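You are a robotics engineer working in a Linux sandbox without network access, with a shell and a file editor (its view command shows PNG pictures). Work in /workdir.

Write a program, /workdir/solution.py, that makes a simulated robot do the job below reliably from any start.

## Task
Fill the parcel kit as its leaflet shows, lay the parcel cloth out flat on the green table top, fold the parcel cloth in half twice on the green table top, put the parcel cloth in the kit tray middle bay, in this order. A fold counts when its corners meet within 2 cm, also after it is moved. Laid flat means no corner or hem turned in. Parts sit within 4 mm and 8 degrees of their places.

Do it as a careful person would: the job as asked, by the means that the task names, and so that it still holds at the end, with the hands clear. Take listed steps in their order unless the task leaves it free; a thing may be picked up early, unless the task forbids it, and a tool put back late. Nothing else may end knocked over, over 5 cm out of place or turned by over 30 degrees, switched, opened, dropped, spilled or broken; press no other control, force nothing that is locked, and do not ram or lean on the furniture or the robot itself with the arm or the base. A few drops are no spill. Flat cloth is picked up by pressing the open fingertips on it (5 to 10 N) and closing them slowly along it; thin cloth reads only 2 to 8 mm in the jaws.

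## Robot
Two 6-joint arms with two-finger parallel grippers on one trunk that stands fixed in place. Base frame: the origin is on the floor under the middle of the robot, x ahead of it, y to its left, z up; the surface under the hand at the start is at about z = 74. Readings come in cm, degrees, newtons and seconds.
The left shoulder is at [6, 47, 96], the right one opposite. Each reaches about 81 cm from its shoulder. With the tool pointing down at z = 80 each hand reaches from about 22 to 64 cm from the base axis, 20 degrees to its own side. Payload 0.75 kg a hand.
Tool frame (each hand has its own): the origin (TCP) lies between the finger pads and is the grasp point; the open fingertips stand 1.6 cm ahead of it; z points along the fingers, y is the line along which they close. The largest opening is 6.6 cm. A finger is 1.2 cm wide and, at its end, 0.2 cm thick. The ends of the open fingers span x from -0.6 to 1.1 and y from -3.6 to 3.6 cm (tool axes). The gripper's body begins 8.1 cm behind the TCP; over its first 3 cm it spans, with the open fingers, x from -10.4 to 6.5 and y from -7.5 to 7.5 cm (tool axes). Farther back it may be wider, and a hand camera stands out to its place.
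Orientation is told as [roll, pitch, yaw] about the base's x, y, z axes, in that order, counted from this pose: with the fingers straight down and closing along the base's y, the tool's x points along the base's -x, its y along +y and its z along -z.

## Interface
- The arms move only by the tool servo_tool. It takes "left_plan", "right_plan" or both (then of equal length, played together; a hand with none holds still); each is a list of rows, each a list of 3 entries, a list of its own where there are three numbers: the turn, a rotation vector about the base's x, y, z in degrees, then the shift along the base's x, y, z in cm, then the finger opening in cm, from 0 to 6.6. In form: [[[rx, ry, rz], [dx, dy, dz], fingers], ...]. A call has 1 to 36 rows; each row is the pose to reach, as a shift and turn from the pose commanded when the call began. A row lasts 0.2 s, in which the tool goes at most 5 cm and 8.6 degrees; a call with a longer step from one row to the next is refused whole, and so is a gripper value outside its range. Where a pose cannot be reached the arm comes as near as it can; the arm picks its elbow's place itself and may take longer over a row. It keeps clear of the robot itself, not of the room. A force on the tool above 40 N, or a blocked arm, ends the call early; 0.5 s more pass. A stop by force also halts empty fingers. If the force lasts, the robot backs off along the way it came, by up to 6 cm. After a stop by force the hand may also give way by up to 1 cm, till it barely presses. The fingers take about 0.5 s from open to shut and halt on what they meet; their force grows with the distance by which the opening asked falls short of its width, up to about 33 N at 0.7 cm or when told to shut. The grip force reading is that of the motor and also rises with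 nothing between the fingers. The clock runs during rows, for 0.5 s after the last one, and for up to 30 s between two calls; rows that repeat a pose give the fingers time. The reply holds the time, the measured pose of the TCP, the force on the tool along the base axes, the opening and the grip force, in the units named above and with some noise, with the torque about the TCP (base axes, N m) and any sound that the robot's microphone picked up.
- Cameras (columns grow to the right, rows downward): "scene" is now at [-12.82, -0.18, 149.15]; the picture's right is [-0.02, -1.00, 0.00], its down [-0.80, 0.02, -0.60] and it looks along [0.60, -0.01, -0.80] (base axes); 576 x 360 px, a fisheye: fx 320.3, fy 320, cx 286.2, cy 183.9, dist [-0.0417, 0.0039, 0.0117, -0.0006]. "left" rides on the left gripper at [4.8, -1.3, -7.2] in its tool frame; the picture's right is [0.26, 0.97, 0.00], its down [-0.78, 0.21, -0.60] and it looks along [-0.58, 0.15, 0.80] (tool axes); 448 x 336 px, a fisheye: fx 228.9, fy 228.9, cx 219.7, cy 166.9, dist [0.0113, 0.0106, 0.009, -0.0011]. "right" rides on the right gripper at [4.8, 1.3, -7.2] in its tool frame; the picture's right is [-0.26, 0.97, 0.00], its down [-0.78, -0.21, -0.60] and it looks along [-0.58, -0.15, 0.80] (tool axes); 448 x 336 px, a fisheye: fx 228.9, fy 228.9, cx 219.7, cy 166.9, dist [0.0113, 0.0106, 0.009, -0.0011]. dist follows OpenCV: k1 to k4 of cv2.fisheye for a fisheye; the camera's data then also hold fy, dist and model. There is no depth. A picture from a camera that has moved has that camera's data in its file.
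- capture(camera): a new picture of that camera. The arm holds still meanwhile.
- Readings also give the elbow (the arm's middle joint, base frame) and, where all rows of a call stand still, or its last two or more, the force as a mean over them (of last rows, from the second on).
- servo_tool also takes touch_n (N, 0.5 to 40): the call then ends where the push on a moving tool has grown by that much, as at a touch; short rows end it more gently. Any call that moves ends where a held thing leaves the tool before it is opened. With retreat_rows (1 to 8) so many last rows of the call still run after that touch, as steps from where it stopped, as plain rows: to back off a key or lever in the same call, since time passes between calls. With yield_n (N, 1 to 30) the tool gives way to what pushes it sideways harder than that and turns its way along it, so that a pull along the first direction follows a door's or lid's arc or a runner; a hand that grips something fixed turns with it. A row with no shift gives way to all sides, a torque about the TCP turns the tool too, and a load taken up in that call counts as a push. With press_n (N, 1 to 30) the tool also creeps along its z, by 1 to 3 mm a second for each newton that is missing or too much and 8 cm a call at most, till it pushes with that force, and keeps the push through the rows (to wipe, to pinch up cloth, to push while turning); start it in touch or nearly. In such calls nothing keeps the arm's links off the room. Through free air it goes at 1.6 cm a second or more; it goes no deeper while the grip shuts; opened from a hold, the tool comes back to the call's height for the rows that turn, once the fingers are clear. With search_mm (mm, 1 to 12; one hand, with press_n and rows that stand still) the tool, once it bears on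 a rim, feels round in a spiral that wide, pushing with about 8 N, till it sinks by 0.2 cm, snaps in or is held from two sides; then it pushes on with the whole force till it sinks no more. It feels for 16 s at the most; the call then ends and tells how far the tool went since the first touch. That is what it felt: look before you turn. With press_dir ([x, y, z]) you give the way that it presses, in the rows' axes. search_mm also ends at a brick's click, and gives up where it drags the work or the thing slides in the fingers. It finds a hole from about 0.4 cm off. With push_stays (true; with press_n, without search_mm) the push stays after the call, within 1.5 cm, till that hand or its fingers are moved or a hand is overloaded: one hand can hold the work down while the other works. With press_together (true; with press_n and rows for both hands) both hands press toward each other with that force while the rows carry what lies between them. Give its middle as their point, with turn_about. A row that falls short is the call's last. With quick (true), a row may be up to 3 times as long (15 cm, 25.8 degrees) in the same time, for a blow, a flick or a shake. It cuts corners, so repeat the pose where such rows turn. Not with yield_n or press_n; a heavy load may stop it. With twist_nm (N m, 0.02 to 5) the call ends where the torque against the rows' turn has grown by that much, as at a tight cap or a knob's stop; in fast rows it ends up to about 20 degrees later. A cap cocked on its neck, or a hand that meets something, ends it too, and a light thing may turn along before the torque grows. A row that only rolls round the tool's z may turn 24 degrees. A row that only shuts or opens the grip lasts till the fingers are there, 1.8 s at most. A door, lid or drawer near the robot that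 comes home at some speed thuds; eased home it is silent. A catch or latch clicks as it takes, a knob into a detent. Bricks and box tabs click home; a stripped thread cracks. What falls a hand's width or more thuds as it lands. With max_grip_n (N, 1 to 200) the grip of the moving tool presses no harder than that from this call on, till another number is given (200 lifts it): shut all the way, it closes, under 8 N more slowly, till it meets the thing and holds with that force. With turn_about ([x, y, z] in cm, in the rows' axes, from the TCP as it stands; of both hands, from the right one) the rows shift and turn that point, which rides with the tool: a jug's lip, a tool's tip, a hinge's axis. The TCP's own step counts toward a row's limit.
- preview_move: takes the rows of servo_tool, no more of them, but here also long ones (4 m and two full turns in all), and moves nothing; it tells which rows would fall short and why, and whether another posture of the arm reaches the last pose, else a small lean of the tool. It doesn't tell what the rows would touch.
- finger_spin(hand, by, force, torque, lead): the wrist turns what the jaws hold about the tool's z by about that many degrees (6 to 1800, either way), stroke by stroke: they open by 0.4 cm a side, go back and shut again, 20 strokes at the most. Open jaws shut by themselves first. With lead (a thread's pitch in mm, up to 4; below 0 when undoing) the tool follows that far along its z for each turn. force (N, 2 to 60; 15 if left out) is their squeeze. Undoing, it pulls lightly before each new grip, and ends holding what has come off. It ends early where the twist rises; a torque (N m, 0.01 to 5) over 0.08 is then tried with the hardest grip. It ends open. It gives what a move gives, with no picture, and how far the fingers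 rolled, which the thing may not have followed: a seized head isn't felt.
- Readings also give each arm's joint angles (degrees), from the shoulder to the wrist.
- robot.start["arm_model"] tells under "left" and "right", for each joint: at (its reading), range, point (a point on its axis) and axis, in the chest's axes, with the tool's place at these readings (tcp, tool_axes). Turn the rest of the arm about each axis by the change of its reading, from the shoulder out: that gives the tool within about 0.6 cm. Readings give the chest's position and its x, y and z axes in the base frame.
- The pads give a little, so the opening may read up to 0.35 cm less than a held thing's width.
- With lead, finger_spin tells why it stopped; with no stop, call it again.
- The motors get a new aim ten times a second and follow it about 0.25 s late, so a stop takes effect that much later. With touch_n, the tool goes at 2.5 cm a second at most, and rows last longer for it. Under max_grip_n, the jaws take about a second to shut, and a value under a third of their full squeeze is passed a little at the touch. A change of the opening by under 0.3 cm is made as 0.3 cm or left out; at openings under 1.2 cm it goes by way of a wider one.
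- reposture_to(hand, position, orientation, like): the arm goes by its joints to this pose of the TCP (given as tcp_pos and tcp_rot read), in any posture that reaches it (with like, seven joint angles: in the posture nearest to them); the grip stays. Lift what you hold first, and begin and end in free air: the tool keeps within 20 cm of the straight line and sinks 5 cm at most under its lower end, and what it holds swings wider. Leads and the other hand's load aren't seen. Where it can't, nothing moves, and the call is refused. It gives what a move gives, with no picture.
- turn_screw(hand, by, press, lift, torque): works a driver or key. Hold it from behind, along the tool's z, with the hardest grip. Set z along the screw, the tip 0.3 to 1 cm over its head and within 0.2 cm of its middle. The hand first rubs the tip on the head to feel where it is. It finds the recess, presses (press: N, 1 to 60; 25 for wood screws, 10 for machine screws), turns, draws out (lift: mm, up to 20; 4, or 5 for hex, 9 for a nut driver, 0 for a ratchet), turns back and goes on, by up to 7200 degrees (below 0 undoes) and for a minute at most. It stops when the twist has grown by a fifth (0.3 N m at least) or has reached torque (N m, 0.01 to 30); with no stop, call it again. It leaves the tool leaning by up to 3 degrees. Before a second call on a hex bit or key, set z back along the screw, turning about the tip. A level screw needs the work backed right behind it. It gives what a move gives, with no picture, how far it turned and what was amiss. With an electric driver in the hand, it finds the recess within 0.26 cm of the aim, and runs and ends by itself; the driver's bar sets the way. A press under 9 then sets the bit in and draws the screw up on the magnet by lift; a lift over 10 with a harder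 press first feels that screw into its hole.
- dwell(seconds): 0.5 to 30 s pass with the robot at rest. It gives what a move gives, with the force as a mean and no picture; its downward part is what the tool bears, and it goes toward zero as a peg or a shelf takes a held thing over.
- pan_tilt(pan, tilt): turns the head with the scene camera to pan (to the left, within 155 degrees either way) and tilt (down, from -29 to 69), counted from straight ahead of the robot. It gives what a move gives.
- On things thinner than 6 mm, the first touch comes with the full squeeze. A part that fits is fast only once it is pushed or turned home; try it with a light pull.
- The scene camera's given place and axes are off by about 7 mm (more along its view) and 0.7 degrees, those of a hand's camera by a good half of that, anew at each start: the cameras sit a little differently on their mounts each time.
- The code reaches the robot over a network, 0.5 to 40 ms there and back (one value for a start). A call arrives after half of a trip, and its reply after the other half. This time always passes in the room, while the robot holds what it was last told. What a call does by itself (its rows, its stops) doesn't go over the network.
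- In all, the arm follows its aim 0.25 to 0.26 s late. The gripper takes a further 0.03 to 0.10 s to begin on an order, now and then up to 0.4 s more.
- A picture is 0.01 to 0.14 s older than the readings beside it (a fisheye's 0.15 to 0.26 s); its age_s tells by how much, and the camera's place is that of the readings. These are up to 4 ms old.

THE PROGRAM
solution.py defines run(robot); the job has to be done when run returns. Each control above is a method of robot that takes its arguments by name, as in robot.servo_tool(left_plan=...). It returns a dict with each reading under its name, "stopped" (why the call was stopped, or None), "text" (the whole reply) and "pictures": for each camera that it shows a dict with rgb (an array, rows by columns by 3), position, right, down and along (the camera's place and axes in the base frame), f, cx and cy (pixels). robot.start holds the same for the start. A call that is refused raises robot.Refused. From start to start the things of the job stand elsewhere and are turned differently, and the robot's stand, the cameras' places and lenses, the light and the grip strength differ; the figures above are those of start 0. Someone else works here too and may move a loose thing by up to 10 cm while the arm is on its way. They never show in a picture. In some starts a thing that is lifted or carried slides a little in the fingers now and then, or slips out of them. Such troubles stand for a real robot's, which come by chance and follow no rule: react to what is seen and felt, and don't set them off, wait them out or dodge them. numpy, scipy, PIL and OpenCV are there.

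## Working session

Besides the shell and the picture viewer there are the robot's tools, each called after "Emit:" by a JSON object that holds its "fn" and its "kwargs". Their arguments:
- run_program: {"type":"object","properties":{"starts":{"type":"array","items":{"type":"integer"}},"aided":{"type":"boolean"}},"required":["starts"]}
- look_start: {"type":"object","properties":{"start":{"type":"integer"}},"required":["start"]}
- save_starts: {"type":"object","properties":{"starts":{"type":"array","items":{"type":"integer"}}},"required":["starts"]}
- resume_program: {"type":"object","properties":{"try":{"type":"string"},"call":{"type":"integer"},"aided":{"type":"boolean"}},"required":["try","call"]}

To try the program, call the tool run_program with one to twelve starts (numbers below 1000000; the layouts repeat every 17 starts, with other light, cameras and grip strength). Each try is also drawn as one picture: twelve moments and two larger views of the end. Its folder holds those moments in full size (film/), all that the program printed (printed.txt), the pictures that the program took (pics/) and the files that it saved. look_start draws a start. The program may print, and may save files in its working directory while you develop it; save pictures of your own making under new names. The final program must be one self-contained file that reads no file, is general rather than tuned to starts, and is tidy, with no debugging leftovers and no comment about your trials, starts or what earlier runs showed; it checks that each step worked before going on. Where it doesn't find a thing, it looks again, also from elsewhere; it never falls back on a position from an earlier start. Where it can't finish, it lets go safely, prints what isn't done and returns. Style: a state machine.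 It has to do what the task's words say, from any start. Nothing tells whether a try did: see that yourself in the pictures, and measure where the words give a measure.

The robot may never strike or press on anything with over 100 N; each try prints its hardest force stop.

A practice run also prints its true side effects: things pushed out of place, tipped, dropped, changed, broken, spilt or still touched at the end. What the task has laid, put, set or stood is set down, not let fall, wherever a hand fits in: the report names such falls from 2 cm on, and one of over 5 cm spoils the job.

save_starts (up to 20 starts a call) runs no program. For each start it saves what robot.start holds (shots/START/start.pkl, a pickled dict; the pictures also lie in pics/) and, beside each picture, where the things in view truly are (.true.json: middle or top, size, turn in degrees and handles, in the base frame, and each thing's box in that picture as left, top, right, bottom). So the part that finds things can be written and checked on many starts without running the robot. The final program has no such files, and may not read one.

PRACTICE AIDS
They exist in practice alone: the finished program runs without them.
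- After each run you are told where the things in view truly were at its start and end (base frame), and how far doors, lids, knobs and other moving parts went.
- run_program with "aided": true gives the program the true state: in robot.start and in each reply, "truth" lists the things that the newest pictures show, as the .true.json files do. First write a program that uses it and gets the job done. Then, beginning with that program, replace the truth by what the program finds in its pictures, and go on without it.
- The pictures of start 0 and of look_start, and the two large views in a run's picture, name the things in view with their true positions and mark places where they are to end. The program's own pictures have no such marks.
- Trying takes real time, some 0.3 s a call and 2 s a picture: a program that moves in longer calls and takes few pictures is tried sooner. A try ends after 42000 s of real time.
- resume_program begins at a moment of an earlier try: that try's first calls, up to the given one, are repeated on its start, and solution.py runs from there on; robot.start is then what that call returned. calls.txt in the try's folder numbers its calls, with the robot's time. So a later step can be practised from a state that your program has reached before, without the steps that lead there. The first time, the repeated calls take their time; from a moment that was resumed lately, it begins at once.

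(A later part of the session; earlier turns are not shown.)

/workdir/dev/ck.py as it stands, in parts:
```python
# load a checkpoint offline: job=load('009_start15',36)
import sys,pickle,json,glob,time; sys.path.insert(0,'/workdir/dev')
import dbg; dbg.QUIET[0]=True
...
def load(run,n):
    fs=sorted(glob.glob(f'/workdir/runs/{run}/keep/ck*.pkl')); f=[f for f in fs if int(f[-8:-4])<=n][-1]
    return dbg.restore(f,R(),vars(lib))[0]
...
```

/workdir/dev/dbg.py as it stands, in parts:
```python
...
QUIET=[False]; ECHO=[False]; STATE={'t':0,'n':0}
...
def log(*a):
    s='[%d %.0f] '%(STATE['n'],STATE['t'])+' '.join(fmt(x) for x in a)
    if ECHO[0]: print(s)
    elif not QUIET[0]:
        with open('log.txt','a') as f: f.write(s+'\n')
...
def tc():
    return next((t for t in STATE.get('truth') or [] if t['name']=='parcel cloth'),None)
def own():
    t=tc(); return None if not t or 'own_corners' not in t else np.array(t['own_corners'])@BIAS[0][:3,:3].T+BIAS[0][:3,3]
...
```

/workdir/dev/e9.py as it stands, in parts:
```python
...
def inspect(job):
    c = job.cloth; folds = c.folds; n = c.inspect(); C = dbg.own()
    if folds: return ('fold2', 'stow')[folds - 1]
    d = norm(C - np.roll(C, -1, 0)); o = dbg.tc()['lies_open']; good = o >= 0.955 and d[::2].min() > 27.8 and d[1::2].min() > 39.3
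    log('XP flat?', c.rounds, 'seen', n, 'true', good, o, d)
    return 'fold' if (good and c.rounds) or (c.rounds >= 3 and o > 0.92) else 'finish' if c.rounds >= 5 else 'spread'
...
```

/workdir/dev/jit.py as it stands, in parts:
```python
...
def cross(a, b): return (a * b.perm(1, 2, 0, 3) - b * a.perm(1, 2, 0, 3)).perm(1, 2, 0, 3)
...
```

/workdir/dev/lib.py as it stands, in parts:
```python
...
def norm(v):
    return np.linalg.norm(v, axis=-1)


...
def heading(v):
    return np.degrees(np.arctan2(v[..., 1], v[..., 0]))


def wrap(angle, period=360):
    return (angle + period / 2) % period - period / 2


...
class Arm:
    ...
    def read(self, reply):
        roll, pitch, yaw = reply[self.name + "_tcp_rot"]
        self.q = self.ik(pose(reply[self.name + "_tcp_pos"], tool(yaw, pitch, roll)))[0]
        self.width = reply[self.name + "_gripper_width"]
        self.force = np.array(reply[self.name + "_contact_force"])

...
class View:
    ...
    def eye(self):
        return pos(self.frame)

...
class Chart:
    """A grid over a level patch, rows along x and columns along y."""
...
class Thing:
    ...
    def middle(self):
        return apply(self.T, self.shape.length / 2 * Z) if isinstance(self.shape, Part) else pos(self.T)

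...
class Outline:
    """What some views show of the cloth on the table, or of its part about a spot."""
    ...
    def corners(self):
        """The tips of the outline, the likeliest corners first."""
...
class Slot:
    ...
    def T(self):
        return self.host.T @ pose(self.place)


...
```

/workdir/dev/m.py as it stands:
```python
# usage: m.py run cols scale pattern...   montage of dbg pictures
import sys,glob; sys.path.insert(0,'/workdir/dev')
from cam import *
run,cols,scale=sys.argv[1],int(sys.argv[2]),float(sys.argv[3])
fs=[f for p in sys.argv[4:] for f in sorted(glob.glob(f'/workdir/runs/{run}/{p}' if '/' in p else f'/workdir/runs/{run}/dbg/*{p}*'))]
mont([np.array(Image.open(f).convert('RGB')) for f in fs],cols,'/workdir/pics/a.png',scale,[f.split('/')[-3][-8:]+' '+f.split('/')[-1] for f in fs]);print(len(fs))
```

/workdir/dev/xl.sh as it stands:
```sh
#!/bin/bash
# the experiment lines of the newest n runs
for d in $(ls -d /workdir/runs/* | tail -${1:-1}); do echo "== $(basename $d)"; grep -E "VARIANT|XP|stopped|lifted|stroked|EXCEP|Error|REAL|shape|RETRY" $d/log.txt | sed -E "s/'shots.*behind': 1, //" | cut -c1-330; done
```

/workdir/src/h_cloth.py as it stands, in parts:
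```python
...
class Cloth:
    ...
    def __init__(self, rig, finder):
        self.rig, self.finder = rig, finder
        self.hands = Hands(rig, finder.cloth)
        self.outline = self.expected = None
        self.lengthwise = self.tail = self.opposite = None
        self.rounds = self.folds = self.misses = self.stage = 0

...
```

```bash
cd /workdir; dev/xl.sh 1 | cut -c1-300; python3 dev/m.py 020_start71 3 0.9 s-taken-right s-hanging s-landed-right stowed-r patted-r
```

```text
== 020_start71
[241 488] VARIANT {'fold2': 'flip', 'w': 4.6, 'heel': 1.2, 'y': 3, 'extra': 1.2, 'wipe': 5.0, 'stow': 'across', 'pat': 1.8}
[250 504] stroked (([ 0.   -0.01  0.05] [  4.4 -12.2   2.2] 0.31) ([ 0.2  -0.07  0.01] [-6.3 -8.5  8.1] 0.95))
[251 506] lifted 0 ((left 4.60 0.31) (right 4.60 0.94))
[253 506] XP taken spread 38.3 (3d 38.5) rel ((-0.30 -18.90 2.50) (-0.30 -19.00 3.70) (0.80 19.30 0.20) (-0.20 18.60 0.40)) mean [27.71 12.13] tool ((l 0 (1.40 0.10 -0.90)) (l 1 (0.90 0.00 -2.00)))
[256 512] XP aim spread 6.9 (3d 9.2) rel ((-0.30 -3.30 5.80) (-0.20 -2.80 6.90) (0.70 3.50 0.20) (-0.20 2.70 0.40)) mean [27.43  3.86] tool ((l 0 (1.30 0.10 -0.80)) (l 1 (0.90 0.30 -2.00)))
[259 515] XP landed spread 4.0 (3d 4.2) rel ((-0.20 -1.90 1.80) (-0.10 -1.40 2.80) (0.60 2.00 0.40) (-0.30 1.20 0.10)) mean [27.75  5.81] tool ((l 0 (1.30 0.10 -0.90)) (l 1 (0.90 0.30 -1.90)) (l 2 (0.70 4.20 -0.40)) (l 3 (1.70 3.50 -0.20)))
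[263 519] XP folded spread 1.8 (3d 2.6) rel ((-0.20 -0.70 2.10) (-0.30 0.30 1.40) (0.90 0.70 0.20) (-0.30 -0.20 0.20)) mean [27.69  7.26] tool ()
[268 531] stroked (([-0.07 -0.15  0.02] [ 3.9 -8.6 -1.2] 6.59))
[271 533] XP wiped spread 1.6 (3d 1.7) rel ((-0.20 0.10 1.20) (-0.40 -0.00 1.00) (0.90 0.50 0.10) (-0.30 -0.50 0.10)) mean [27.57  8.06] tool ()
[276 538] shape [16.23 20.91 15.48 21.09] area 1.08 1.10 depths -0.57 0.39 tips (0.46 0.65 1.34 0.65) sure 1.00
[276 538] XP tips from pinch ((-3.40 -0.00) (-3.40 -0.20) (-2.90 1.00) (-3.00 -0.50))
[276 538] XP stow (P(29.66 5.85 75.67|x 134.5|z -0.097 0.099 -0.990) P(22.40 -55.91 98.74|x 43.6|z -0.054 0.201 -0.978) P(40.77 -43.56 76.70|x 44.1|z 0.000 0.000 -1.000)) tray P(33.68 -48.13 77.00|x -0.6|z 0.000 0.000 1.000)
[283 560] stroked (([-0.12  0.1   0.14] [-0.8 -1.4 11.7] 0.57))
[284 561] lifted 0 ((right 6.40 0.56))
[286 561] XP s-taken spread 1.2 (3d 2.1) rel ((-0.50 0.30 4.40) (0.00 -0.10 4.00) (0.50 -0.20 3.40) (-0.00 0.00 2.40)) mean [27.52  7.93] tool ((r 0 (3.20 -0.20 -2.00)) (r 1 (2.50 -0.00 -1.70)) (r 2 (2.00 0.30 -1.20)) (r 3 (2.40 -0.00 -0.10)))
[290 570] XP s-hanging spread 7.1 (3d 26.7) rel ((1.00 -1.30 37.90) (0.40 -1.80 37.50) (0.30 -1.90 36.80) (-1.80 4.90 12.10)) mean [ 22.42 -53.14] tool ((r 0 (3.20 -0.20 -2.10)) (r 1 (2.40 -0.20 -1.70)) (r 2 (2.20 -0.00 -1.10)))
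[293 577] XP s-landed spread 14.5 (3d 14.7) rel ((3.40 2.20 3.10) (2.90 1.60 2.70) (2.80 1.40 2.10) (-9.00 -5.30 0.50)) mean [ 39.62 -43.24] tool ((r 0 (3.20 -0.20 -2.10)) (r 1 (2.40 -0.10 -1.70)) (r 2 (2.20 -0.10 -1.10)))
[297 592] XP stowed spread 15.6 (3d 15.6) rel ((3.60 2.70 1.60) (3.70 1.00 0.50) (2.90 1.10 0.60) (-10.10 -4.80 0.50)) mean [ 40.71 -43.72] tool ()
[303 603] XP patted spread 15.6 (3d 15.6) rel ((3.60 2.40 0.50) (3.80 1.30 0.50) (2.60 1.20 0.50) (-10.10 -5.00 0.50)) mean [ 40.74 -43.55] tool ()
[303 603] REAL MIN 16.34 cpu 4.35
6
```

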